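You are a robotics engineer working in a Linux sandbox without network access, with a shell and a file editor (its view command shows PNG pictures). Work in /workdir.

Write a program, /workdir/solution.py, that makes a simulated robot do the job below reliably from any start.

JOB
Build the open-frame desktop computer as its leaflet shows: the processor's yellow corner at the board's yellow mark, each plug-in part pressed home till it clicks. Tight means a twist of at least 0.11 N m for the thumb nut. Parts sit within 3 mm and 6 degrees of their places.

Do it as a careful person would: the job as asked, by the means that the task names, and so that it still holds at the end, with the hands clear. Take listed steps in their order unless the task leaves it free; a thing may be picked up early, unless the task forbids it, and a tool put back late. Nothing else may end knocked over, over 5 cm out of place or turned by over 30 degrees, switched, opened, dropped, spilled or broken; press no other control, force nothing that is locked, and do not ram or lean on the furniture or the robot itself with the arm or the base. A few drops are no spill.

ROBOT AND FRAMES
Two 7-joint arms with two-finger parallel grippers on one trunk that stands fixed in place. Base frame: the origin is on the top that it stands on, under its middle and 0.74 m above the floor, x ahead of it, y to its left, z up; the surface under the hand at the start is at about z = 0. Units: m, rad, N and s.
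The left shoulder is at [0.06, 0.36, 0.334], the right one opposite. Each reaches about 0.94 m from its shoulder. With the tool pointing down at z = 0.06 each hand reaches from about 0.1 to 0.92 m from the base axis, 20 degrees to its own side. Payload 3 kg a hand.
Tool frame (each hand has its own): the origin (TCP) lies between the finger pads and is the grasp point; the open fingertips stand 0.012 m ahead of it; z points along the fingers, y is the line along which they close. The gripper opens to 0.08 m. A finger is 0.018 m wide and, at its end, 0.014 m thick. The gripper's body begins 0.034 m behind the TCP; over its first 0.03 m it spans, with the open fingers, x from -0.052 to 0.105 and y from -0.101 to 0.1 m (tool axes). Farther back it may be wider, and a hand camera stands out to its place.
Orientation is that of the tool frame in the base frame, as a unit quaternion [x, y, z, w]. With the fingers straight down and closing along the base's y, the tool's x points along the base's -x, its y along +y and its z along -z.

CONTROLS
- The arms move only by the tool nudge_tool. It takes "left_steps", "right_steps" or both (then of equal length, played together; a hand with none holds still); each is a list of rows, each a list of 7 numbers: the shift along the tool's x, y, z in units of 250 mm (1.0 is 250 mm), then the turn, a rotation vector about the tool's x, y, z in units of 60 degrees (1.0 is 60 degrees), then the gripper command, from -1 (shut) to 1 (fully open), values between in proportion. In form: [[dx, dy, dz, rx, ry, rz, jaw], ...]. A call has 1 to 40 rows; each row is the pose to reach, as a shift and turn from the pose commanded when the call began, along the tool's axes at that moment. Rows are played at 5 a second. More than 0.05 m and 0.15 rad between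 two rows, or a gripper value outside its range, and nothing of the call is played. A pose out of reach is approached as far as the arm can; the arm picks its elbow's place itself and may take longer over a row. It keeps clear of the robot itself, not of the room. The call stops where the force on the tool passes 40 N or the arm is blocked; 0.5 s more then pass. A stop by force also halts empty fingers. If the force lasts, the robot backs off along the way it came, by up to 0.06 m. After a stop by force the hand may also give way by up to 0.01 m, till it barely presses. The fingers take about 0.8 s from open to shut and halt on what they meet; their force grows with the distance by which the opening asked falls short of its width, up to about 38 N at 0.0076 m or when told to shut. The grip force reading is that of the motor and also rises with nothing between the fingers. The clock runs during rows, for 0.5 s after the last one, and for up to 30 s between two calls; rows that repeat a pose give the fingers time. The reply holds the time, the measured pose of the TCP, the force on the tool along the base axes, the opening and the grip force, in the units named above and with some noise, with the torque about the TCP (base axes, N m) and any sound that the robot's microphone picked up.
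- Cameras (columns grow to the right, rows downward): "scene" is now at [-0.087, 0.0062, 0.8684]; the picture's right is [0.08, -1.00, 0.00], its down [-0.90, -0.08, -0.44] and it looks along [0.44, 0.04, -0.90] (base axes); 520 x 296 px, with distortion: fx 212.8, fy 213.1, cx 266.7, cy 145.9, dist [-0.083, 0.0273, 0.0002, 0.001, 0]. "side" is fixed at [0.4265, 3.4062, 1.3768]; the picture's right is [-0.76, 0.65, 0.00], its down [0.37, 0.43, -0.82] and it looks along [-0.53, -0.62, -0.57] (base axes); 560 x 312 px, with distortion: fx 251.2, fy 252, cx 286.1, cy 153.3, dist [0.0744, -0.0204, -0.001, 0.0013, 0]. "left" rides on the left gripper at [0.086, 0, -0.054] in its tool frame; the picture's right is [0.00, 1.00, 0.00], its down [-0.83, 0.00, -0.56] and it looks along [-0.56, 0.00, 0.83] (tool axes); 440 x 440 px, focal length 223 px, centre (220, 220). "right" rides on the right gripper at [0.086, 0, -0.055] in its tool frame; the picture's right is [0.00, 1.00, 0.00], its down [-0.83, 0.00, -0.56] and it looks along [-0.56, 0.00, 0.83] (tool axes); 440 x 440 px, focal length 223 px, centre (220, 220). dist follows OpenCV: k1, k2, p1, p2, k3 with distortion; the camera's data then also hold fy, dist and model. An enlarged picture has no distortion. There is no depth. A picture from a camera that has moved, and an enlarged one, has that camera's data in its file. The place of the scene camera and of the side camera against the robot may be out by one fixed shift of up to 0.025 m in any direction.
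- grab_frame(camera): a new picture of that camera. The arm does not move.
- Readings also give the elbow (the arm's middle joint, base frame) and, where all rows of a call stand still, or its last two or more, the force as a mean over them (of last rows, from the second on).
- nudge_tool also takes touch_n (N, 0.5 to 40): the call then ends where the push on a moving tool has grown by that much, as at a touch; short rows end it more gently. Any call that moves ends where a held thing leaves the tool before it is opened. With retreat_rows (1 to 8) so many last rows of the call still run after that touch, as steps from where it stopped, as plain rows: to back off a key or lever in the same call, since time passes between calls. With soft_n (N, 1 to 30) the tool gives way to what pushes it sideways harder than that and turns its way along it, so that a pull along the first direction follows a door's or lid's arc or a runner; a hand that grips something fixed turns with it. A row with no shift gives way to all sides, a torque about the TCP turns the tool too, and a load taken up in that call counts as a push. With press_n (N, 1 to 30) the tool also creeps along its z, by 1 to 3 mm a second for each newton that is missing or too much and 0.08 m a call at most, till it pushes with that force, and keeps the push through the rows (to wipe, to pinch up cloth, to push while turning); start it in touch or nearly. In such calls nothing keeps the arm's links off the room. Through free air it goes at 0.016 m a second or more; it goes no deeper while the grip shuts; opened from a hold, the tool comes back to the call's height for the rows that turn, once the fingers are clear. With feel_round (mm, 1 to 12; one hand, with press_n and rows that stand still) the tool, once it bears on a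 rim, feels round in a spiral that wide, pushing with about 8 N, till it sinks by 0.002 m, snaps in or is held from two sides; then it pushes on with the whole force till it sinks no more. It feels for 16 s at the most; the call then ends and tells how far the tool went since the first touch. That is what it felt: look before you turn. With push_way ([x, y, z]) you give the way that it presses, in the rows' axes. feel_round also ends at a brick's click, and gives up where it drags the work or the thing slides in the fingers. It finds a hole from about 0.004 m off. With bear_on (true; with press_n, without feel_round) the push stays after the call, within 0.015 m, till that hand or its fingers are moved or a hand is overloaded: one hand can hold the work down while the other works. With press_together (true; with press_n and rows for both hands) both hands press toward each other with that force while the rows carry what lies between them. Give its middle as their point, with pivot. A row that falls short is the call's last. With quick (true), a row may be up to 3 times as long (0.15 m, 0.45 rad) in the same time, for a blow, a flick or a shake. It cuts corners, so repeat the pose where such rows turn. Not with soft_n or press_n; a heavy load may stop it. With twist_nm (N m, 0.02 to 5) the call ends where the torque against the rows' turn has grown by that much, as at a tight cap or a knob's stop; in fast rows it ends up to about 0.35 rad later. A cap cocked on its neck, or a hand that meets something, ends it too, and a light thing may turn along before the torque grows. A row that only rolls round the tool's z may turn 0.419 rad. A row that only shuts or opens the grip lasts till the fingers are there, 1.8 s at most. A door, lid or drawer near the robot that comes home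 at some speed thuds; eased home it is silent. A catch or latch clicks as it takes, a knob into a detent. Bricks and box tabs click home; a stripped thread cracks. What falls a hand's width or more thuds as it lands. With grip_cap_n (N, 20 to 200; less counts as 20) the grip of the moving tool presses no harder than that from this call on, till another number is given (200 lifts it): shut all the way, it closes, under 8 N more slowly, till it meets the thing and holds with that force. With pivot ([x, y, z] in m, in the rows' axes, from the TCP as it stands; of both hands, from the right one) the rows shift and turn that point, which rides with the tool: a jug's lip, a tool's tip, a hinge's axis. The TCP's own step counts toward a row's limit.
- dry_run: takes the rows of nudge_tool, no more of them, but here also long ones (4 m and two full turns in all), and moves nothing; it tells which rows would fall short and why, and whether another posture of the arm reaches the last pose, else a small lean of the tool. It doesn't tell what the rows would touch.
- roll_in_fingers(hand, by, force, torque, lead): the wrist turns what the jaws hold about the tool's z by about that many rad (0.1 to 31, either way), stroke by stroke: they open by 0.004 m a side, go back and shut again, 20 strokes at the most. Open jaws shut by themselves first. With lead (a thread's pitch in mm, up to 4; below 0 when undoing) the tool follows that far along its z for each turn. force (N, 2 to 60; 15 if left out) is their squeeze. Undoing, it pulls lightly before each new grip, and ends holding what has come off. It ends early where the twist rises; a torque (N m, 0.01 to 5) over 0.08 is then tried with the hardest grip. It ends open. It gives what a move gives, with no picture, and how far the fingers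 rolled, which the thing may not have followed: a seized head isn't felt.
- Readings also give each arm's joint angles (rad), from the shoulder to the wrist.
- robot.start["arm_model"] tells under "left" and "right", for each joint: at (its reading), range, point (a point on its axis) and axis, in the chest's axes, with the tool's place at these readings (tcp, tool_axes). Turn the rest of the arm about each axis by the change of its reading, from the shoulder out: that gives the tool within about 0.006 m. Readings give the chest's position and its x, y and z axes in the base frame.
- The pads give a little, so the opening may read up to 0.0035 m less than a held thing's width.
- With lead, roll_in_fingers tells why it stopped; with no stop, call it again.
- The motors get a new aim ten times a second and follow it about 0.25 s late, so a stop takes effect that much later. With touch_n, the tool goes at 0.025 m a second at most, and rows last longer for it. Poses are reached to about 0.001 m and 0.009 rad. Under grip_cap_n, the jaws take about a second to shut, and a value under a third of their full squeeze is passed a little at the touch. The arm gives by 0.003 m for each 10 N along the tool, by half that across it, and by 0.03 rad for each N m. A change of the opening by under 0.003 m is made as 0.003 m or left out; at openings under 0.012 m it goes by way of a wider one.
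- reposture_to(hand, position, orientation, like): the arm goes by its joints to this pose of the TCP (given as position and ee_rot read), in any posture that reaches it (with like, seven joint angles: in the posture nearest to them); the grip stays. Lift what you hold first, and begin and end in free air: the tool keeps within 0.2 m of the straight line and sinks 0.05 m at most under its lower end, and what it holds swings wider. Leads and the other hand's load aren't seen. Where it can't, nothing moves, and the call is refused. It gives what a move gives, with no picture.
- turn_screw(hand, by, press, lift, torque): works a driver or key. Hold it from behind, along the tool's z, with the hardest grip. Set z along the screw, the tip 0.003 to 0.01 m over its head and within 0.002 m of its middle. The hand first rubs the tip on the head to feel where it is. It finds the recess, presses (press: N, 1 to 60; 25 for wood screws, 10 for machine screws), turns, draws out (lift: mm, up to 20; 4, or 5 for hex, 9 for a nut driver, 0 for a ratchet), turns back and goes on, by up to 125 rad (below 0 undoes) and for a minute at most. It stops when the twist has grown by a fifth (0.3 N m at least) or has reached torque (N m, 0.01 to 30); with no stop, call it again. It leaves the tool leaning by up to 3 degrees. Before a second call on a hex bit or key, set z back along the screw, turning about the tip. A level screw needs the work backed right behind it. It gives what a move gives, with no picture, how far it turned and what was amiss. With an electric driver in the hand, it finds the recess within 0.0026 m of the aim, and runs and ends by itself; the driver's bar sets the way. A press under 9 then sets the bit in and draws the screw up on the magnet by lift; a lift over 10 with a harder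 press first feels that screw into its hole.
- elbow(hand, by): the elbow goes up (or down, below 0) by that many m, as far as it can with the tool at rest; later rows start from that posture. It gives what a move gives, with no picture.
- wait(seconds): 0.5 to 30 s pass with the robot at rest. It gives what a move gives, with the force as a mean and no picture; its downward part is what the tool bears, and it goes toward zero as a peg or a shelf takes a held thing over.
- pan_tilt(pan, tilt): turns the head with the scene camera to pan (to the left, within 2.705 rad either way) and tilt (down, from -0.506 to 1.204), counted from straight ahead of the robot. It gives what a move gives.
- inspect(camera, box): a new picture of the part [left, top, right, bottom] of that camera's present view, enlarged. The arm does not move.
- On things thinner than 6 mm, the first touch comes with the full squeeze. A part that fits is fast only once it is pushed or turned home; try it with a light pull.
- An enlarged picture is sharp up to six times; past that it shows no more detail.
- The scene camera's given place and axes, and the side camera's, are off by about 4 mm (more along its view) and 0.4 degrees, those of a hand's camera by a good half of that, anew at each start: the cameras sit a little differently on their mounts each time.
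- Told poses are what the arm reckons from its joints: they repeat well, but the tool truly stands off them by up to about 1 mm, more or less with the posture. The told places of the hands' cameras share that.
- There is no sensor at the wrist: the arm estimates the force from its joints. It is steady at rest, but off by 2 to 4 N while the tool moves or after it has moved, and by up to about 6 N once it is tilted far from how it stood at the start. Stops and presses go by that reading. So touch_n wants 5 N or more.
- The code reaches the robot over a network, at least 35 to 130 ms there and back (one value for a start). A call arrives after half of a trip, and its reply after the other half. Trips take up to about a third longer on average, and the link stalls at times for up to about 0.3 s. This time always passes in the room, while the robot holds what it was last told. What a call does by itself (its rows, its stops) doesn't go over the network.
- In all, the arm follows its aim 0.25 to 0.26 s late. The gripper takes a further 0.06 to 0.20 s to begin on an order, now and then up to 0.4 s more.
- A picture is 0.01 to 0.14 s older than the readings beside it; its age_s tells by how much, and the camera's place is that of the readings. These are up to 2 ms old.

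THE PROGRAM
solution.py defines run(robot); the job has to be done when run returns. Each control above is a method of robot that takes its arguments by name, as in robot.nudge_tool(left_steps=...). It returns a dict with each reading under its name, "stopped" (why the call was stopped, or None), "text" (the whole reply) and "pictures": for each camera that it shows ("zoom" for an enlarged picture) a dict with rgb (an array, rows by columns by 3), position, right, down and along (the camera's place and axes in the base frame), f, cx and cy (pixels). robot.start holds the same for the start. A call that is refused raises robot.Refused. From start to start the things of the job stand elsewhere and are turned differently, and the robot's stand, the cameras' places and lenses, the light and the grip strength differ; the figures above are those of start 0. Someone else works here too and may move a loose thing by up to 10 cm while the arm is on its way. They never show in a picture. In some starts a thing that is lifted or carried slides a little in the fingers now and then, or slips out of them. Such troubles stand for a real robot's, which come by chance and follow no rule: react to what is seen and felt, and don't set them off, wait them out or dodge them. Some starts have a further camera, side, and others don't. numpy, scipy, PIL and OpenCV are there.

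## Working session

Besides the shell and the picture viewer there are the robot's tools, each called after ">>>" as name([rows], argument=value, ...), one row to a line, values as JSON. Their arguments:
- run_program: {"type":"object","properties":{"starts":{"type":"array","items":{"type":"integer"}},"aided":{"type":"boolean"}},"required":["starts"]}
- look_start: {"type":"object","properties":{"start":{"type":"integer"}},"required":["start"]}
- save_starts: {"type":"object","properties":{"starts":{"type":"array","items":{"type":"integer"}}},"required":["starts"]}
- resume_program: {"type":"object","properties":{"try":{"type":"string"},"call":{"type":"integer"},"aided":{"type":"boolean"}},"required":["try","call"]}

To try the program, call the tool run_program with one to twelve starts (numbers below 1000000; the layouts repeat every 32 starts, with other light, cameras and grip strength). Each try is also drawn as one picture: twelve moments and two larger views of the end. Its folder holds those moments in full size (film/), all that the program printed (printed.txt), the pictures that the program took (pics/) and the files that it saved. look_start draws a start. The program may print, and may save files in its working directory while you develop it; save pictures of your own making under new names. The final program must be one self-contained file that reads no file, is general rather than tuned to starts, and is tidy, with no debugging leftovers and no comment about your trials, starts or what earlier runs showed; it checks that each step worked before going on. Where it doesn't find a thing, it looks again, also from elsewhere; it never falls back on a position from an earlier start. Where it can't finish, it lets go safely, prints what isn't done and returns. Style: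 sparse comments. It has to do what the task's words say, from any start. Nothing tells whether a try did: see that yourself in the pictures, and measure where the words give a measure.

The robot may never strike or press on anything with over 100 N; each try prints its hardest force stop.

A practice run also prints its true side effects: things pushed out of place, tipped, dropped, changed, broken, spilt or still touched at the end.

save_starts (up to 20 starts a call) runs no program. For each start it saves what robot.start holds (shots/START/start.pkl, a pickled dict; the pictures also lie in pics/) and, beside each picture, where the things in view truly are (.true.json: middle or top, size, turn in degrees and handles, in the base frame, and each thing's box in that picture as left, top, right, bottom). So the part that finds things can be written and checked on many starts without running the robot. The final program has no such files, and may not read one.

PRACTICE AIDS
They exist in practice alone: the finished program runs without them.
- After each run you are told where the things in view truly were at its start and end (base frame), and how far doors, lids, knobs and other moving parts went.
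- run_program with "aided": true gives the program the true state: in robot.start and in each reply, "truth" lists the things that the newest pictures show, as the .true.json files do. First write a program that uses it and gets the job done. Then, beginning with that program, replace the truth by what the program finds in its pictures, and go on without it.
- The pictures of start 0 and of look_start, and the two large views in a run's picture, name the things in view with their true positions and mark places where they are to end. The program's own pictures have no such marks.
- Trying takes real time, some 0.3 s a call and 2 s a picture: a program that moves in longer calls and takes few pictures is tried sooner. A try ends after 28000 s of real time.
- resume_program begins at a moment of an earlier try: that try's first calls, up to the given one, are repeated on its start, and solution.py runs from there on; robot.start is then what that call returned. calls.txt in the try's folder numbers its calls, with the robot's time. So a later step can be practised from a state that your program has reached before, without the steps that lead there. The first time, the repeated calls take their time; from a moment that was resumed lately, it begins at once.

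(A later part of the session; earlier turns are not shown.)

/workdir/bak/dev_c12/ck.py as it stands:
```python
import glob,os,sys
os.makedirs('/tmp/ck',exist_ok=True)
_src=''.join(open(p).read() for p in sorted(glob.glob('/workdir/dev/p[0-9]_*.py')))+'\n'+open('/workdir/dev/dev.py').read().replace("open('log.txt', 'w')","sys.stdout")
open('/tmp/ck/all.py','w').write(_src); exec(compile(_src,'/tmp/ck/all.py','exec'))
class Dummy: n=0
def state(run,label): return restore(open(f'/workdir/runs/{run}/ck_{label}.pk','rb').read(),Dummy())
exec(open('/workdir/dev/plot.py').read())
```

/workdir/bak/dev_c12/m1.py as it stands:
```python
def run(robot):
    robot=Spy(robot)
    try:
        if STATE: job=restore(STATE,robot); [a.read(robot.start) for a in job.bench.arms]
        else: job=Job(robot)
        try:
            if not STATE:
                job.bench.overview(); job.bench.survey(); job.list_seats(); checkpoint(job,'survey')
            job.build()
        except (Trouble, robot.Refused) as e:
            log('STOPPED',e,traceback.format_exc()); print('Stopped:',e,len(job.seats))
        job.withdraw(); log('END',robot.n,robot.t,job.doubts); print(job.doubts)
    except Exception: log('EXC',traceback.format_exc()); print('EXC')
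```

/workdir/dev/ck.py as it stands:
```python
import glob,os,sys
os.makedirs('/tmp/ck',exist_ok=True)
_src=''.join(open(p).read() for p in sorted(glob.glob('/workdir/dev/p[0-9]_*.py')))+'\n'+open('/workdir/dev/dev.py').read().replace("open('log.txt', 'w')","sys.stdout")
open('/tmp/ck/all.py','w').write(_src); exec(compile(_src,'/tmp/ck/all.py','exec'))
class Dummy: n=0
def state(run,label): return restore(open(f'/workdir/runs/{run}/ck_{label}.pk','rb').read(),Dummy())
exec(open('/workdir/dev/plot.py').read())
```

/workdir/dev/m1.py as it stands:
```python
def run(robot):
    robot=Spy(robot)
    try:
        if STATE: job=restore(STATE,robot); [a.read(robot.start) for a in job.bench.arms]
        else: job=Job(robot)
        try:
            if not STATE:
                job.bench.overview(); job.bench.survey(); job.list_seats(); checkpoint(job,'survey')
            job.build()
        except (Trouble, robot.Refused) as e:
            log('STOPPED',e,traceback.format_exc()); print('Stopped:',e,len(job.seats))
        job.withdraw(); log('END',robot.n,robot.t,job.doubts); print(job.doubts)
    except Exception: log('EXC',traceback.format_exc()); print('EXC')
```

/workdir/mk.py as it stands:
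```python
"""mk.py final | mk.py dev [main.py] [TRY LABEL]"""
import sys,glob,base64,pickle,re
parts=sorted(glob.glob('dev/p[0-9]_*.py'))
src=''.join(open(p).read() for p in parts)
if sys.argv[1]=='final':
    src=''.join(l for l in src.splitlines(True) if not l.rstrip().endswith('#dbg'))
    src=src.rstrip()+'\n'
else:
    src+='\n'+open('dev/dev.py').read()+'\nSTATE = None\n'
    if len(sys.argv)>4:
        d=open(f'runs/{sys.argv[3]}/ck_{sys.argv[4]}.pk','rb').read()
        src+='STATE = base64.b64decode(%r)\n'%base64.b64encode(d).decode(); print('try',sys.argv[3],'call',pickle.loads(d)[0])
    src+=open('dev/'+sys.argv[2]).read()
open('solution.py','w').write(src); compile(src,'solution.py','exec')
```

View /workdir/v/a.png

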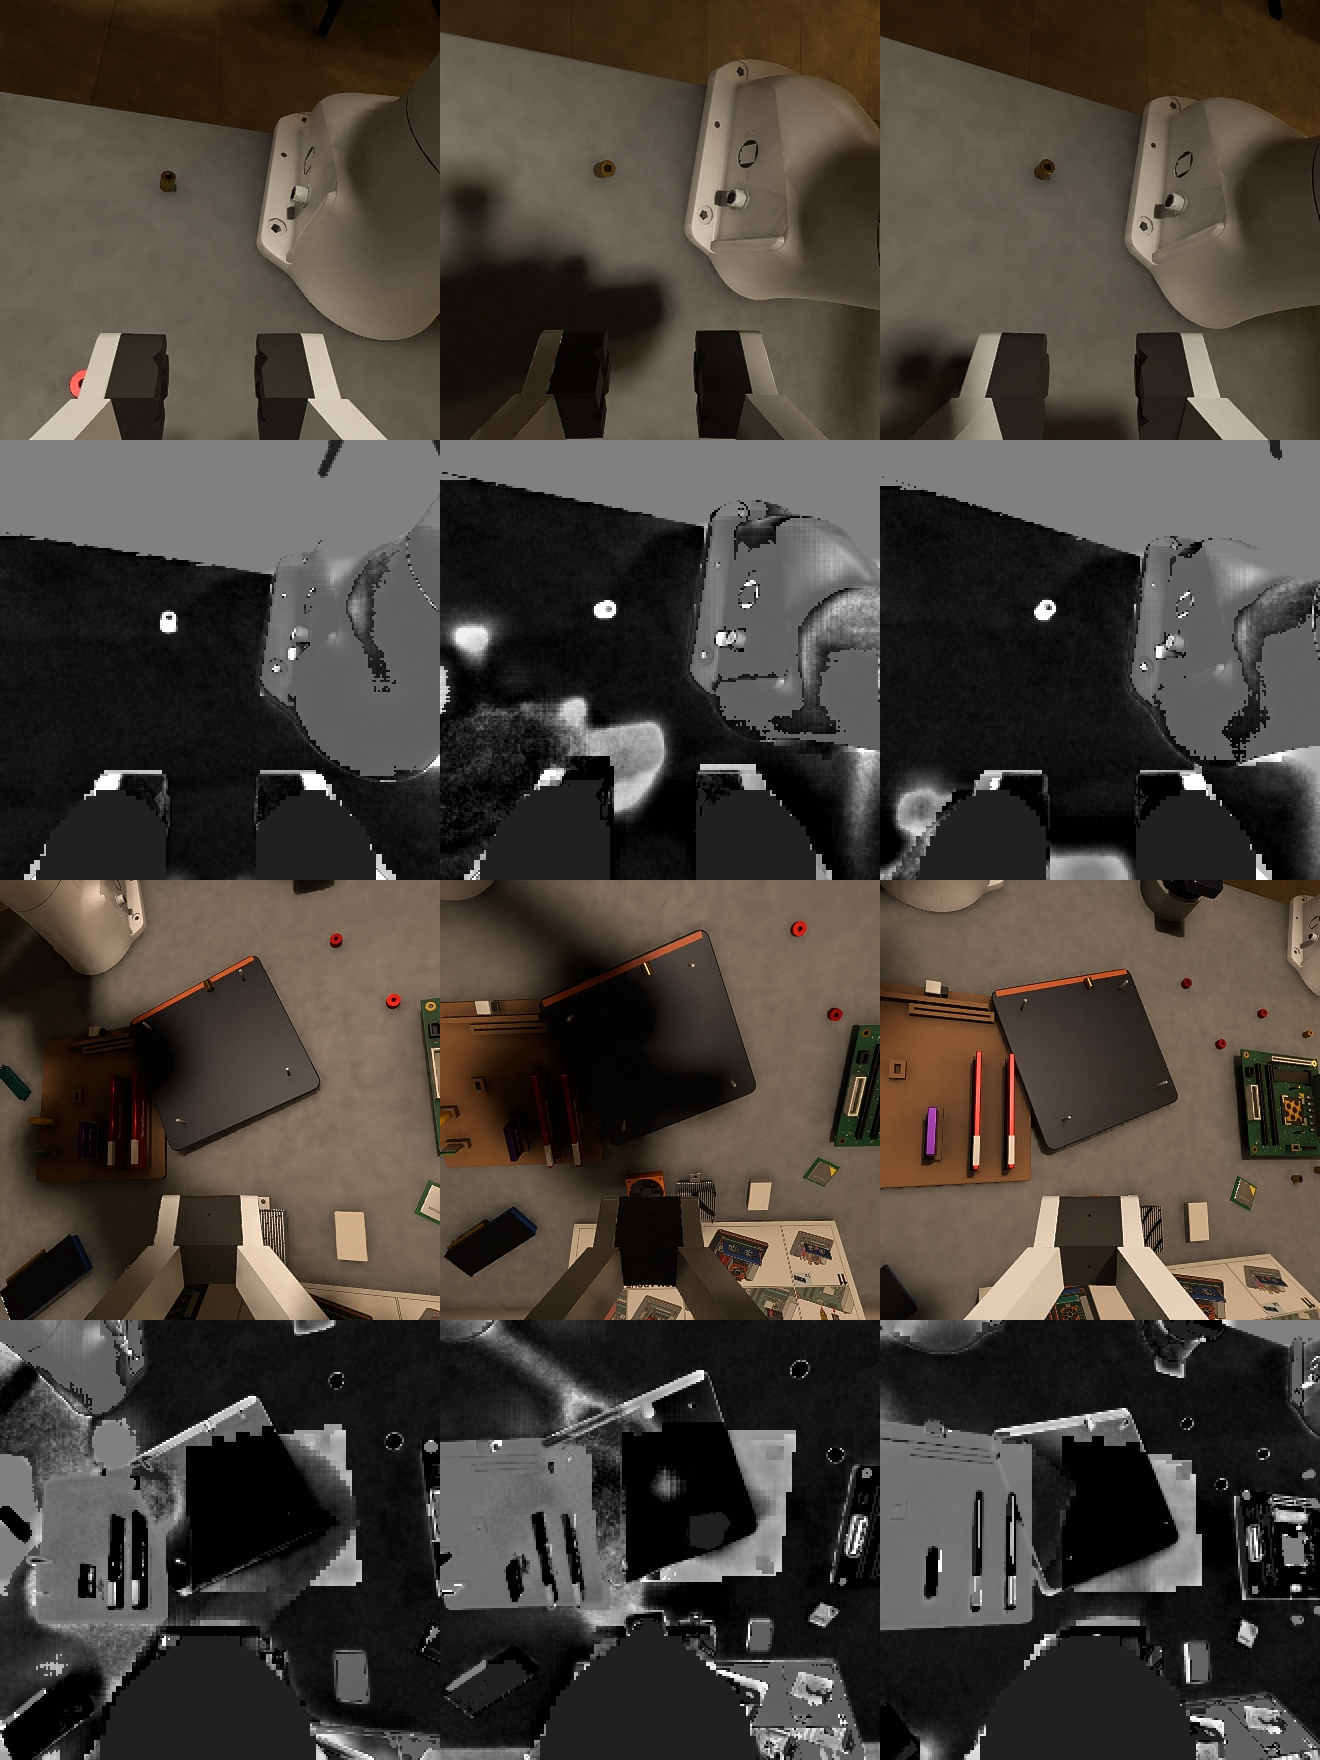

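```bash
cd /workdir && python3 t40.py '038_start8/241_pin.pk' '038_start8/253_pin.pk' '038_start8/266_pin.pk' '038_start8/292_pin.pk' '038_start8/343_pin.pk' '038_start8/356_pin.pk' && python3 mk.py dev m1.py && mkdir -p bak/dev_c14 && cp dev/*.py bak/dev_c14/
```

```text
runs/038_start8/241_pin.pk spacer lead [-79.  82.   6.] -> -0.11 [ -66.   81.    1.   95.    3. -119.] mid [-72.  84.   0.] 3s
runs/038_start8/253_pin.pk spacer lead [-75. 275.   6.] -> 0.12 [-67. 286.   5.  91.  -6.  -0.] mid [-67. 279.   5.] 8s
runs/038_start8/266_pin.pk spacer lead [-81. 216.   6.] -> -0.34 [-88. 226.   8.  89.  80.  -1.] mid [-88. 219.   8.] 4s
runs/038_start8/292_pin.pk spacer lead [-41. 287.  30.] -> -0.09 [-45. 277.  29. -22.   0.   7.] mid [-45. 280.  35.] 4s
runs/038_start8/343_pin.pk spacer lead [-76. 410. 106.] -> -0.20 [-81. 415. 114. 177.   0.  84.] mid [-81. 415. 107.] 3s
runs/038_start8/356_pin.pk spacer lead [-68. 303.  98.] -> 0.06 [-63. 293.  16.  -0.  -0. 109.] mid [-63. 293.  23.] 5s
```

>>> run_program(starts=[1,3,6,8,9,12,13,15])

```text
start 1: the program ran to its end; ended at 2413 s after 1500 calls; force stops 0; side effects: none; picture: runs/041_start1/film.png
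truly, at the start (base frame, m): open computer frame middle [0.353, -0.061, 0.019], turned -88.0 degrees; main board middle [0.33, 0.17, 0.036], turned -90.0 degrees; brass spacer middle [0.449, 0.104, 0.007], turned 180.0 degrees; brass spacer middle [0.591, 0.228, 0.007], turned 123.0 degrees; brass spacer middle [0.512, 0.227, 0.007], turned -122.0 degrees; processor middle [0.509, 0.148, 0.002], turned 168.0 degrees; memory module middle [0.365, -0.293, 0.026], turned -87.0 degrees; memory module middle [0.367, -0.331, 0.026], turned -87.0 degrees; graphics card middle [0.452, -0.553, 0.014], turned -33.0 degrees; wireless card middle [0.413, -0.463, 0.025], turned -87.0 degrees; boot stick middle [0.365, -0.466, 0.03], turned -87.0 degrees; power module middle [0.394, -0.374, 0.029], turned -87.0 degrees; power button module middle [0.23, -0.214, 0.008], turned 60.0 degrees; drive module middle [0.556, -0.32, 0.007], turned -73.0 degrees; heat sink middle [0.53, -0.076, 0.02], turned -86.0 degrees; cooling fan middle [0.528, -0.212, 0.007], turned -80.0 degrees
truly, at the end (base frame, m): open computer frame middle [0.352, -0.059, 0.019], turned -88.0 degrees; main board middle [0.352, -0.06, 0.042], turned -88.0 degrees; brass spacer middle [0.274, 0.013, 0.019], turned -179.0 degrees; brass spacer middle [0.432, -0.132, 0.019], turned 86.0 degrees; brass spacer middle [0.425, 0.019, 0.019], turned -130.0 degrees; processor middle [0.364, -0.049, 0.034], turned -88.0 degrees; thumb nut middle [0.431, -0.132, 0.034], turned 81.0 degrees; thumb nut middle [0.425, 0.02, 0.034], turned -166.0 degrees; thumb nut middle [0.279, -0.138, 0.034], turned -59.0 degrees; memory module middle [0.357, -0.096, 0.048], turned -88.0 degrees; memory module middle [0.358,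 -0.117, 0.048], turned -88.0 degrees; graphics card middle [0.274, -0.068, 0.067], turned -88.0 degrees; wireless card middle [0.422, -0.021, 0.047], turned -88.0 degrees; boot stick middle [0.425, -0.061, 0.054], turned -88.0 degrees; power module middle [0.359, -0.137, 0.052], turned -88.0 degrees; power button module middle [0.309, -0.137, 0.043], turned 93.0 degrees
[]

start 3: the program ran to its end; ended at 2950 s after 1721 calls; force stops 3, the hardest at 40 N; side effects: none; picture: runs/041_start3/film.png
truly, at the start (base frame, m): open computer frame middle [0.298, 0.05, 0.019], turned -87.0 degrees; main board middle [0.3, 0.276, 0.036], turned -91.0 degrees; brass spacer middle [0.445, 0.435, 0.007], turned 63.0 degrees; processor middle [0.438, 0.289, 0.002], turned -105.0 degrees; thumb nut middle [0.572, 0.31, 0.005], turned 175.0 degrees; thumb nut middle [0.543, 0.356, 0.005], turned 123.0 degrees; memory module middle [0.34, -0.183, 0.026], turned -88.0 degrees; memory module middle [0.342, -0.221, 0.026], turned -88.0 degrees; graphics card middle [0.028, -0.186, 0.01], turned 154.0 degrees; power module middle [0.369, -0.264, 0.029], turned -88.0 degrees; drive module middle [0.482, -0.18, 0.007], turned -110.0 degrees; heat sink middle [0.475, 0.041, 0.02], turned -88.0 degrees; cooling fan middle [0.481, -0.078, 0.007], turned -104.0 degrees; computer leaflet middle [0.633, 0.04, 0.133], turned -90.0 degrees; processor block middle [0.481, 0.12, 0.007], turned -90.0 degrees; card holder middle [0.309, -0.272, 0.01], turned -88.0 degrees
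truly, at the end (base frame, m): open computer frame middle [0.296, 0.051, 0.019], turned -87.0 degrees; main board middle [0.295, 0.052, 0.042], turned -88.0 degrees; brass spacer middle [0.376, -0.021, 0.019], turned 67.0 degrees; processor middle [0.307, 0.062, 0.034], turned -88.0 degrees; thumb nut middle [0.368, 0.131, 0.034], turned -17.0 degrees; thumb nut middle [0.375, -0.021, 0.034], turned -32.0 degrees; thumb nut middle [0.223, -0.028, 0.034], turned 11.0 degrees; memory module middle [0.301, 0.016, 0.048], turned -87.0 degrees; memory module middle [0.302, -0.005, 0.048], turned -87.0 degrees; graphics card middle [0.217, 0.043, 0.067], turned -87.0 degrees; wireless card middle [0.366, 0.091, 0.047], turned -87.0 degrees; boot stick middle [0.368, 0.051, 0.053], turned -87.0 degrees; power module middle [0.303, -0.025, 0.052], turned -87.0 degrees; power button module middle [0.253, -0.026, 0.043], turned 93.0 degrees; drive module middle [0.248, 0.063, 0.038], turned -88.0 degrees; heat sink middle [0.307, 0.062, 0.056], turned -87.0 degrees
[]

start 6: the program ran to its end; ended at 2623 s after 1598 calls; force stops 0; side effects: none; picture: runs/041_start6/film.png
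truly, at the start (base frame, m): open computer frame middle [0.362, -0.045, 0.019], turned -89.0 degrees; main board middle [0.364, 0.181, 0.036], turned -92.0 degrees; brass spacer middle [0.544, 0.207, 0.007], turned 5.0 degrees; brass spacer middle [0.538, -0.006, 0.007], turned -55.0 degrees; brass spacer middle [0.479, 0.182, 0.007], turned 23.0 degrees; brass spacer middle [0.502, 0.381, 0.007], turned -28.0 degrees; processor middle [0.517, 0.105, 0.01], turned 31.0 degrees; thumb nut middle [0.519, 0.328, 0.005], turned 89.0 degrees; memory module middle [0.363, -0.215, 0.026], turned -83.0 degrees; memory module middle [0.368, -0.253, 0.026], turned -83.0 degrees; graphics card middle [0.192, -0.032, 0.01], turned 96.0 degrees; wireless card middle [0.423, -0.382, 0.025], turned -83.0 degrees; boot stick middle [0.375, -0.388, 0.03], turned -83.0 degrees; power module middle [0.398, -0.294, 0.029], turned -83.0 degrees; power button module middle [0.377, -0.163, 0.008], turned 88.0 degrees; drive module middle [0.452, -0.493, 0.007], turned -63.0 degrees
truly, at the end (base frame, m): open computer frame middle [0.361, -0.045, 0.019], turned -90.0 degrees; main board middle [0.361, -0.045, 0.042], turned -90.0 degrees; brass spacer middle [0.286, -0.121, 0.019], turned -5.0 degrees; brass spacer middle [0.437, 0.032, 0.019], turned -79.0 degrees; brass spacer middle [0.285, 0.031, 0.019], turned 12.0 degrees; brass spacer middle [0.438, -0.121, 0.019], turned -22.0 degrees; processor middle [0.373, -0.035, 0.034], turned -90.0 degrees; thumb nut middle [0.438, -0.12, 0.034], turned -28.0 degrees; thumb nut middle [0.286, -0.121, 0.034], turned -72.0 degrees; thumb nut middle [0.437, 0.032, 0.034], turned 128.0 degrees; memory module middle [0.365, -0.081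, 0.048], turned -90.0 degrees; memory module middle [0.366, -0.102, 0.048], turned -90.0 degrees; graphics card middle [0.283, -0.051, 0.067], turned -89.0 degrees; wireless card middle [0.433, -0.009, 0.047], turned -90.0 degrees; boot stick middle [0.434, -0.049, 0.053], turned -90.0 degrees; power module middle [0.366, -0.122, 0.052], turned 90.0 degrees
[]

start 8: the program ran to its end; ended at 2701 s after 1688 calls; force stops 0; side effects: none; picture: runs/041_start8/film.png
truly, at the start (base frame, m): open computer frame middle [0.295, -0.054, 0.019], turned 176.0 degrees; main board middle [0.333, 0.187, 0.036], turned -92.0 degrees; brass spacer middle [0.474, 0.256, 0.007], turned -89.0 degrees; processor middle [0.485, 0.135, 0.002], turned -139.0 degrees; thumb nut middle [0.482, 0.013, 0.005], turned 90.0 degrees; thumb nut middle [0.554, 0.165, 0.005], turned 1.0 degrees; memory module middle [0.359, -0.235, 0.026], turned -89.0 degrees; memory module middle [0.359, -0.273, 0.026], turned -89.0 degrees; graphics card middle [0.267, -0.484, 0.01], turned 3.0 degrees; wireless card middle [0.4, -0.407, 0.025], turned -89.0 degrees; boot stick middle [0.352, -0.408, 0.03], turned -89.0 degrees; power module middle [0.385, -0.318, 0.029], turned -89.0 degrees; power button module middle [0.538, -0.427, 0.008], turned -62.0 degrees; drive module middle [0.593, -0.336, 0.007], turned 18.0 degrees; heat sink middle [0.489, -0.074, 0.02], turned -72.0 degrees; cooling fan middle [0.537, -0.232, 0.007], turned -81.0 degrees
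truly, at the end (base frame, m): open computer frame middle [0.295, -0.055, 0.019], turned 176.0 degrees; main board middle [0.295, -0.054, 0.042], turned 176.0 degrees; brass spacer middle [0.365, -0.136, 0.019], turned -93.0 degrees; brass spacer middle [0.377, 0.015, 0.019], turned 46.0 degrees; processor middle [0.303, -0.067, 0.034], turned 176.0 degrees; thumb nut middle [0.365, -0.136, 0.034], turned -68.0 degrees; thumb nut middle [0.376, 0.015, 0.034], turned 62.0 degrees; thumb nut middle [0.225, 0.027, 0.034], turned 112.0 degrees; thumb nut middle [0.213, -0.125, 0.034], turned 17.0 degrees; memory module middle [0.258, -0.055, 0.048], turned 176.0 degrees; memory module middle [0.237, -0.054, 0.048], turned 176.0 degrees; graphics card middle [0.295, 0.025, 0.067], turned 176.0 degrees; wireless card middle [0.325, -0.128, 0.047], turned 176.0 degrees; boot stick middle [0.285, -0.126, 0.054], turned -4.0 degrees; power module middle [0.217, -0.052, 0.051], turned -4.0 degrees; power button module middle [0.222, -0.002, 0.044], turned -4.0 degrees
[]

start 9: the program ran to its end; ended at 2864 s after 1714 calls; force stops 0; side effects: none; picture: runs/041_start9/film.png
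truly, at the start (base frame, m): open computer frame middle [0.332, -0.067, 0.019], turned -88.0 degrees; main board middle [0.353, 0.198, 0.036], turned -90.0 degrees; brass spacer middle [0.476, 0.222, 0.007], turned -53.0 degrees; brass spacer middle [0.462, 0.276, 0.007], turned -179.0 degrees; processor middle [0.496, 0.114, 0.002], turned -116.0 degrees; thumb nut middle [0.631, 0.289, 0.005], turned 173.0 degrees; memory module middle [0.389, -0.24, 0.026], turned -89.0 degrees; memory module middle [0.39, -0.278, 0.026], turned -89.0 degrees; graphics card middle [0.615, -0.408, 0.01], turned 126.0 degrees; wireless card middle [0.431, -0.412, 0.025], turned -89.0 degrees; boot stick middle [0.383, -0.413, 0.03], turned -89.0 degrees; power module middle [0.416, -0.323, 0.029], turned -89.0 degrees; power button module middle [0.244, -0.332, 0.016], turned 156.0 degrees; drive module middle [0.309, -0.517, 0.007], turned 50.0 degrees; heat sink middle [0.534, -0.078, 0.02], turned -89.0 degrees; cooling fan middle [0.521, -0.153, 0.007], turned -84.0 degrees
truly, at the end (base frame, m): open computer frame middle [0.332, -0.066, 0.019], turned -88.0 degrees; main board middle [0.332, -0.067, 0.042], turned -89.0 degrees; brass spacer middle [0.406, 0.011, 0.019], turned -53.0 degrees; brass spacer middle [0.41, -0.14, 0.019], turned 162.0 degrees; processor middle [0.344, -0.056, 0.034], turned -88.0 degrees; thumb nut middle [0.258, -0.145, 0.034], turned -44.0 degrees; thumb nut middle [0.41, -0.14, 0.034], turned 47.0 degrees; thumb nut middle [0.406, 0.012, 0.034], turned -13.0 degrees; memory module middle [0.337, -0.103, 0.048], turned -89.0 degrees; memory module middle [0.337, -0.124, 0.048], turned -89.0 degrees; graphics card middle [0.254, -0.074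, 0.067], turned -89.0 degrees; wireless card middle [0.403, -0.029, 0.047], turned -89.0 degrees; boot stick middle [0.405, -0.069, 0.053], turned -89.0 degrees; power module middle [0.338, -0.144, 0.052], turned 91.0 degrees; power button module middle [0.288, -0.144, 0.043], turned 91.0 degrees; drive module middle [0.285, -0.054, 0.038], turned 91.0 degrees
[]

start 12: the program ran to its end; ended at 3280 s after 1826 calls; force stops 1, the hardest at 40 N; side effects: none; picture: runs/041_start12/film.png
truly, at the start (base frame, m): open computer frame middle [0.226, -0.012, 0.019], turned -89.0 degrees; main board middle [0.25, 0.226, 0.036], turned -91.0 degrees; processor middle [0.41, -0.017, 0.016], turned 5.0 degrees; thumb nut middle [0.457, 0.198, 0.005], turned 149.0 degrees; memory module middle [0.29, -0.186, 0.026], turned -90.0 degrees; memory module middle [0.29, -0.224, 0.026], turned -90.0 degrees; graphics card middle [0.287, -0.47, 0.01], turned 0.0 degrees; power module middle [0.315, -0.269, 0.029], turned -90.0 degrees; drive module middle [0.499, -0.291, 0.007], turned -150.0 degrees; heat sink middle [0.459, 0.341, 0.02], turned -121.0 degrees; cooling fan middle [0.399, -0.111, 0.007], turned -99.0 degrees; computer leaflet middle [0.583, -0.01, 0.133], turned -90.0 degrees; processor block middle [0.422, 0.0, 0.007], turned -54.0 degrees; card holder middle [0.255, -0.274, 0.01], turned -90.0 degrees
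truly, at the end (base frame, m): open computer frame middle [0.224, -0.011, 0.019], turned -90.0 degrees; main board middle [0.224, -0.011, 0.042], turned -90.0 degrees; processor middle [0.237, -0.001, 0.034], turned -90.0 degrees; thumb nut middle [0.149, -0.087, 0.034], turned -9.0 degrees; thumb nut middle [0.301, -0.087, 0.034], turned 97.0 degrees; thumb nut middle [0.3, 0.065, 0.034], turned -13.0 degrees; memory module middle [0.228, -0.047, 0.048], turned -90.0 degrees; memory module middle [0.228, -0.068, 0.048], turned -90.0 degrees; graphics card middle [0.146, -0.016, 0.067], turned -90.0 degrees; wireless card middle [0.296, 0.025, 0.047], turned -90.0 degrees; boot stick middle [0.297, -0.015, 0.053], turned -90.0 degrees; power module middle [0.228, -0.089, 0.053], turned -90.0 degrees; power button module middle [0.178, -0.087, 0.044], turned -90.0 degrees; drive module middle [0.177, 0.003, 0.038], turned 90.0 degrees; heat sink middle [0.236, -0.001, 0.056], turned -90.0 degrees; cooling fan middle [0.236, -0.001, 0.077], turned -90.0 degrees
[]

start 13: the program ran to its end; ended at 2789 s after 1694 calls; force stops 0; side effects: none; picture: runs/041_start13/film.png
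truly, at the start (base frame, m): open computer frame middle [0.319, -0.009, 0.019], turned -91.0 degrees; main board middle [0.273, 0.257, 0.036], turned -96.0 degrees; brass spacer middle [0.377, 0.374, 0.007], turned 56.0 degrees; brass spacer middle [0.357, 0.422, 0.007], turned 126.0 degrees; processor middle [0.415, 0.183, 0.002], turned -109.0 degrees; thumb nut middle [0.438, 0.265, 0.005], turned -29.0 degrees; thumb nut middle [0.453, 0.319, 0.005], turned -99.0 degrees; thumb nut middle [0.401, 0.262, 0.005], turned 108.0 degrees; thumb nut middle [0.418, 0.344, 0.005], turned -13.0 degrees; memory module middle [0.357, -0.202, 0.026], turned -89.0 degrees; memory module middle [0.358, -0.24, 0.026], turned -89.0 degrees; graphics card middle [0.14, -0.193, 0.014], turned -176.0 degrees; boot stick middle [0.351, -0.375, 0.03], turned -89.0 degrees; power module middle [0.384, -0.284, 0.029], turned -89.0 degrees; power button module middle [0.211, -0.329, 0.016], turned 158.0 degrees; drive module middle [0.244, -0.472, 0.007], turned -61.0 degrees
truly, at the end (base frame, m): open computer frame middle [0.318, -0.009, 0.019], turned -91.0 degrees; main board middle [0.318, -0.009, 0.042], turned -91.0 degrees; brass spacer middle [0.396, 0.066, 0.019], turned 45.0 degrees; brass spacer middle [0.393, -0.086, 0.019], turned 110.0 degrees; processor middle [0.331, 0.0, 0.034], turned -91.0 degrees; thumb nut middle [0.396, 0.065, 0.034], turned 84.0 degrees; thumb nut middle [0.393, -0.087, 0.034], turned 132.0 degrees; thumb nut middle [0.244, 0.069, 0.034], turned 17.0 degrees; thumb nut middle [0.241, -0.083, 0.034], turned -56.0 degrees; memory module middle [0.321, -0.046, 0.048], turned -91.0 degrees; memory module middle [0.321, -0.067, 0.048],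 turned -91.0 degrees; graphics card middle [0.24, -0.013, 0.067], turned -91.0 degrees; wireless card middle [0.391, 0.025, 0.047], turned -91.0 degrees; boot stick middle [0.391, -0.015, 0.053], turned -92.0 degrees; power module middle [0.32, -0.087, 0.052], turned -92.0 degrees; power button module middle [0.27, -0.084, 0.044], turned 89.0 degrees
[]

start 15: the program ran to its end; ended at 4056 s after 2683 calls; force stops 3, the hardest at 40 N; side effects: none; picture: runs/041_start15/film.png
truly, at the start (base frame, m): open computer frame middle [0.309, 0.036, 0.019], turned 174.0 degrees; main board middle [0.336, 0.275, 0.036], turned -88.0 degrees; brass spacer middle [0.481, 0.256, 0.007], turned 153.0 degrees; brass spacer middle [0.448, 0.276, 0.007], turned -12.0 degrees; processor middle [0.531, 0.185, 0.002], turned -32.0 degrees; thumb nut middle [0.455, 0.086, 0.005], turned 162.0 degrees; thumb nut middle [0.454, 0.208, 0.005], turned -147.0 degrees; thumb nut middle [0.453, 0.162, 0.005], turned 77.0 degrees; memory module middle [0.363, -0.176, 0.026], turned -92.0 degrees; memory module middle [0.362, -0.214, 0.026], turned -92.0 degrees; graphics card middle [0.154, -0.216, 0.014], turned -45.0 degrees; power module middle [0.385, -0.26, 0.029], turned -92.0 degrees; power button module middle [0.107, -0.071, 0.008], turned -162.0 degrees; drive module middle [0.544, -0.341, 0.007], turned -112.0 degrees; heat sink middle [0.51, -0.023, 0.02], turned -100.0 degrees; cooling fan middle [0.526, -0.187, 0.007], turned -23.0 degrees
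truly, at the end (base frame, m): open computer frame middle [0.31, 0.038, 0.019], turned 174.0 degrees; main board middle [0.31, 0.038, 0.042], turned 174.0 degrees; brass spacer middle [0.393, 0.105, 0.019], turned 159.0 degrees; brass spacer middle [0.378, -0.046, 0.019], turned -28.0 degrees; processor middle [0.318, 0.026, 0.034], turned 174.0 degrees; thumb nut middle [0.393, 0.105, 0.034], turned -179.0 degrees; thumb nut middle [0.242, 0.121, 0.034], turned -116.0 degrees; thumb nut middle [0.226, -0.03, 0.034], turned -65.0 degrees; thumb nut middle [0.377, -0.046, 0.034], turned 104.0 degrees; memory module middle [0.273, 0.038, 0.048], turned 174.0 degrees; memory module middle [0.252, 0.041, 0.048], turned 174.0 degrees; graphics card middle [0.313, 0.117, 0.067], turned 174.0 degrees; wireless card middle [0.338, -0.037, 0.047], turned 174.0 degrees; boot stick middle [0.298, -0.034, 0.053], turned -6.0 degrees; power module middle [0.232, 0.043, 0.052], turned 173.0 degrees; power button module middle [0.239, 0.092, 0.044], turned -6.0 degrees
[]
```

```bash
cd /workdir; for s in 1 3 6 8 9 12 13 15; do echo "== $s"; grep -E 'LOST|TROUBLE|PUT DOWN|MISSED|MAKE ROOM|UPSIDE|STOPPED|passed its limit|blocked|thud|pop|crack|go failed|glide failed|find base|END|FOUND' runs/041_start$s/log.txt | cut -c1-150 | head -40; done
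```

```text
== 1
PUT DOWN graphics card
LOST graphics card 504.1,377.1,29.3,99.1,0.0,-32.8
FOUND graphics card 0.88 498.8,372.1,17.9,89.7,0.2,-32.5 493.8,333.8,10.4
LOST graphics card 497.9,373.0,48.0,89.9,0.3,-32.5
FOUND graphics card 0.87 498.7,375.8,16.1,88.5,0.1,-28.2 496.4,337.1,9.4
END 1500 2413.2 []
== 3
PUT DOWN spacer
LOST spacer 460.6,200.3,0.4,0.1,0.1,-90.2
FOUND spacer 1.06 460.1,201.3,0.2,-0.0,-0.0,133.5 460.1,201.3,7.2
go failed left 257.5,398.9,154.0,180.0,0.0,130.0 False
#408 nudge_tool {'touch_n': 7} z 48.9 F -1.2,-0.3,2.3 Mz -0.03 w 14.6 stopped in row 6 (left hand): the force on the tool passed its limit at 40 N (th
#743 nudge_tool {} z 45.7 F -3.2,1.8,2.7 Mz -0.07 w 14.7 stopped in row 21 (left hand): the force on the tool passed its limit at 40 N (the readings a
#748 nudge_tool {} z 45.6 F -3.4,1.2,1.5 Mz -0.05 w 14.7 stopped in row 1 (left hand): the force on the tool passed its limit at 40 N (the readings ar
PUT DOWN thumb nut
LOST thumb nut 460.6,200.4,0.2,0.1,-0.1,-149.7
FOUND thumb nut 1.24 459.6,200.8,0.1,0.0,0.0,36.0 459.6,200.8,5.1
PUT DOWN power button
LOST power button 452.3,236.2,8.1,60.1,90.0,-136.5
FOUND power button 0.83 451.7,236.5,7.6,-14.6,-90.0,0.0 439.4,239.8,7.6
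END 1721 2949.9 []
== 6
glide failed right 132.7,217.9,80.1,179.9,0.0,-100.0 False
glide failed right 135.4,217.5,110.4,-180.0,-0.2,-100.0 False
glide failed left 133.0,219.2,81.1,180.0,0.1,-30.0 False
LOST heat sink 531.4,-76.4,0.6,-0.1,0.0,91.8
FOUND heat sink 0.82 529.4,-13.0,-0.1,0.1,-0.3,88.6 529.5,-13.1,19.9
PUT DOWN power button
LOST power button 214.1,151.3,9.6,90.0,0.3,27.9
FOUND power button 0.83 217.0,146.8,7.3,90.0,-0.0,28.4 223.1,135.6,7.3
END 1598 2622.5 []
== 8
PUT DOWN spacer
LOST spacer 499.4,239.8,1.5,0.5,-0.2,89.8
FOUND spacer 1.22 499.1,239.6,13.5,180.0,0.0,-40.4 499.1,239.6,6.5
PUT DOWN spacer
LOST spacer 500.3,240.2,6.1,-0.3,-0.7,-0.3
FOUND spacer 1.2 494.1,240.0,-0.4,-0.0,-0.0,-143.5 494.1,240.0,6.6
LOST heat sink 487.5,-72.4,0.0,0.0,0.0,-67.8
FOUND heat sink 0.84 488.9,-73.9,0.8,-0.0,-0.4,-72.1 488.9,-73.8,20.8
PUT DOWN memory module
LOST memory module 540.7,279.7,0.1,0.0,-0.0,25.8
FOUND memory module 1.34 529.6,273.6,2.9,-28.2,90.0,0.0 544.6,281.7,2.9
END 1688 2700.6 []
== 9
glide failed right 258.2,-144.9,198.5,-179.9,-0.1,161.5 True
PUT DOWN spacer
LOST spacer 160.5,-139.8,0.3,0.1,-0.0,-0.0
FOUND spacer 1.12 162.3,-139.4,-0.8,-0.0,0.0,-12.8 162.3,-139.4,6.2
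LOST processor 508.7,57.4,75.8,3.9,-1.2,-108.3
FOUND processor 1.15 509.2,56.3,0.2,0.1,0.4,-99.9 509.2,56.2,2.5
LOST heat sink 536.8,-77.3,0.0,0.0,0.0,91.0
FOUND heat sink 0.82 517.3,-36.9,0.0,-0.2,-0.2,92.6 517.3,-36.9,20.0
PUT DOWN power button
LOST power button 493.4,109.1,10.4,122.2,89.8,-177.1
FOUND power button 0.87 496.4,112.0,7.2,-59.7,90.0,0.0 502.9,123.0,7.2
END 1714 2863.9 []
== 12
glide failed left 43.5,235.9,41.7,178.2,-54.4,119.7 False
PUT DOWN spacer
glide failed left 43.3,235.6,42.2,178.2,-54.4,119.7 False
LOST spacer 380.6,119.6,-0.3,0.4,-0.1,0.1
FOUND spacer 1.2 381.0,120.2,14.1,180.0,-0.0,-29.5 381.0,120.2,7.1
LOST spacer 386.4,53.0,-1.0,0.0,0.0,-0.0
FOUND spacer 0.95 361.8,1.6,14.5,180.0,-0.0,56.7 361.8,1.6,7.5
MAKE ROOM main board
PUT DOWN main board
LOST main board 520.2,-460.2,3.3,0.1,-0.1,29.5
FOUND main board 0.73 520.1,-460.0,2.0,-0.0,0.0,29.6 520.1,-460.0,15.5
PUT DOWN memory module
LOST memory module 439.9,340.3,-0.1,0.0,-0.3,29.7
FOUND memory module 1.31 430.5,334.4,2.6,-28.7,90.0,0.0 445.4,342.6,2.6
#1558 nudge_tool {} z 77.0 F -1.7,0.7,1.6 Mz 0.07 w 0.3 heard: snap | stopped in row 2 (right hand): the force on the tool passed its limit at 40 N (t
MISSED 0.2,-0.2,-14.3,0.4,-0.2,-0.1
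MISSED 0.4,0.1,-14.1,0.2,0.1,0.0
PUT DOWN power button
LOST power button 407.5,170.0,7.8,143.4,-89.5,-89.6
FOUND power button 0.81 407.3,174.8,7.8,63.7,-90.0,0.0 401.6,163.4,7.8
#1746 reposture_to {} z 197.2 F -0.6,-0.4,-2.2 Mz 0.14 w 73.2 the right forearm leant on something, up to 75 N | hardest press of base, trunk or arm s
#1747 reposture_to {} z 201.5 F -0.5,0.2,-2.7 Mz 0.0 w 73.2 the right forearm leant on something, up to 37 N | hardest press of base, trunk or arm so 
glide failed right 320.1,-464.9,237.2,-179.4,-3.3,-178.1 False
#1748 reposture_to {} z 219.5 F -2.4,-0.2,-1.6 Mz 0.23 w 73.2 the right forearm leant on something, up to 126 N | hardest press of base, trunk or arm 
glide failed right 346.3,-475.6,229.5,-179.5,-3.2,-178.2 False
#1749 reposture_to {} z 211.3 F -1.8,1.2,-1.8 Mz 0.19 w 73.2 the right forearm leant on something, up to 35 N | hardest press of base, trunk or arm so
#1750 reposture_to {} z 222.8 F -1.2,1.1,-2.2 Mz 0.02 w 73.2 the right forearm leant on something, up to 26 N | hardest press of base, trunk or arm so
glide failed right 328.3,-472.7,291.3,180.0,-0.9,-179.9 False
#1751 reposture_to {} z 251.9 F -0.5,0.9,-1.2 Mz 0.06 w 73.2 the right forearm leant on something, up to 150 N | hardest press of base, trunk or arm s
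glide failed right 380.3,-495.8,278.8,180.0,-1.0,-179.9 False
#1752 reposture_to {} z 218.1 F -1.7,0.8,-2.3 Mz 0.12 w 73.2 the right forearm leant on something, up to 28 N | hardest press of base, trunk or arm so
go failed right 326.1,-470.3,208.8,180.0,0.0,179.7 False
#1754 reposture_to {} z 227.5 F -0.3,0.2,-2.6 Mz 0.12 w 73.2 the right forearm leant on something, up to 46 N | hardest press of base, trunk or arm so
glide failed right 331.2,-476.8,248.1,179.9,-0.3,179.5 False
END 1826 3280.2 []
== 13
LOST thumb nut 454.4,319.3,-1.5,-0.0,0.0,-10.0
FOUND thumb nut 1.15 454.6,399.7,10.3,180.0,-0.0,59.9 454.6,399.7,5.3
LOST memory module 358.0,-240.3,29.1,0.5,-0.0,-88.9
FOUND memory module 0.96 358.3,-240.9,9.0,0.9,-1.0,-88.8 358.0,-240.6,26.0
glide failed right 199.0,-325.4,176.0,175.0,-44.1,152.1 True
PUT DOWN power button
LOST power button 413.5,169.7,8.5,-59.2,89.8,-0.7
FOUND power button 0.78 414.5,171.6,7.9,-121.1,-90.0,0.0 421.1,182.5,7.9
PUT DOWN graphics card
LOST graphics card 518.4,325.7,19.0,90.7,0.3,-176.7
FOUND graphics card 0.77 514.1,332.1,17.5,89.7,-0.7,-175.4 494.9,365.7,10.3
END 1694 2789.2 []
== 15
LOST spacer 186.9,262.9,2.8,0.1,-0.1,110.0
FOUND spacer 1.29 135.3,200.1,13.3,-180.0,0.0,-107.4 135.3,200.1,6.3
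PUT DOWN main board
LOST main board 500.3,360.3,3.0,-2.9,-0.4,92.6
FOUND main board 0.82 501.7,359.3,2.9,0.0,-0.0,92.4 501.7,359.3,16.4
LOST main board 315.6,89.4,42.4,-0.2,0.1,174.2
FOUND main board 0.73 308.0,88.0,36.1,-13.6,-0.7,174.5 307.9,84.8,49.2
PUT DOWN main board
LOST main board 501.6,399.1,10.6,-11.5,-0.3,85.4
FOUND main board 0.81 499.2,398.7,2.8,0.0,-0.0,84.8 499.2,398.7,16.3
find base 0.64 374.5,110.1,0.1,0.0,-0.1,179.4
find base 0.11 427.5,103.9,0.1,0.0,-0.1,151.2
find base 0.7 309.3,35.8,0.1,0.0,-0.1,174.2
PUT DOWN main board
LOST main board 541.8,459.3,4.1,5.7,-0.5,-95.3
FOUND main board 0.86 539.9,458.5,2.9,-0.0,0.0,-95.4 539.9,458.5,16.4
PUT DOWN main board
LOST main board 539.8,459.6,4.1,-0.9,-0.9,-96.0
FOUND main board 0.82 540.7,459.0,3.0,-0.0,0.0,-95.8 540.7,459.0,16.5
find base 0.78 309.4,34.6,-1.0,0.0,-0.1,174.3
#1550 nudge_tool {} z 44.7 F 1.7,-1.8,2.2 Mz 0.11 w 14.0 stopped in row 1 (left hand): the force on the tool passed its limit at 40 N (the readings ar
#1553 nudge_tool {} z 44.7 F -0.5,0.3,1.1 Mz 0.11 w 14.0 stopped in row 1 (left hand): the force on the tool passed its limit at 40 N (the readings ar
#1560 nudge_tool {} z 44.8 F 0.1,-1.3,1.7 Mz -0.04 w 14.0 stopped in row 1 (left hand): the force on the tool passed its limit at 40 N (the readings a
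MISSED 0.4,-0.6,-4.1,-0.0,0.2,-0.0
PUT DOWN power button
LOST power button 488.2,-64.3,8.5,146.7,-89.9,51.2
FOUND power button 0.83 488.2,-64.5,8.2,-162.9,-90.0,0.0 500.4,-60.7,8.2
PUT DOWN graphics card
LOST graphics card 513.0,-24.0,25.1,91.3,-0.4,-44.9
FOUND graphics card 0.81 513.3,-27.9,15.6,88.5,-0.1,-48.0 498.1,-63.6,8.9
END 2683 4055.5 []
```

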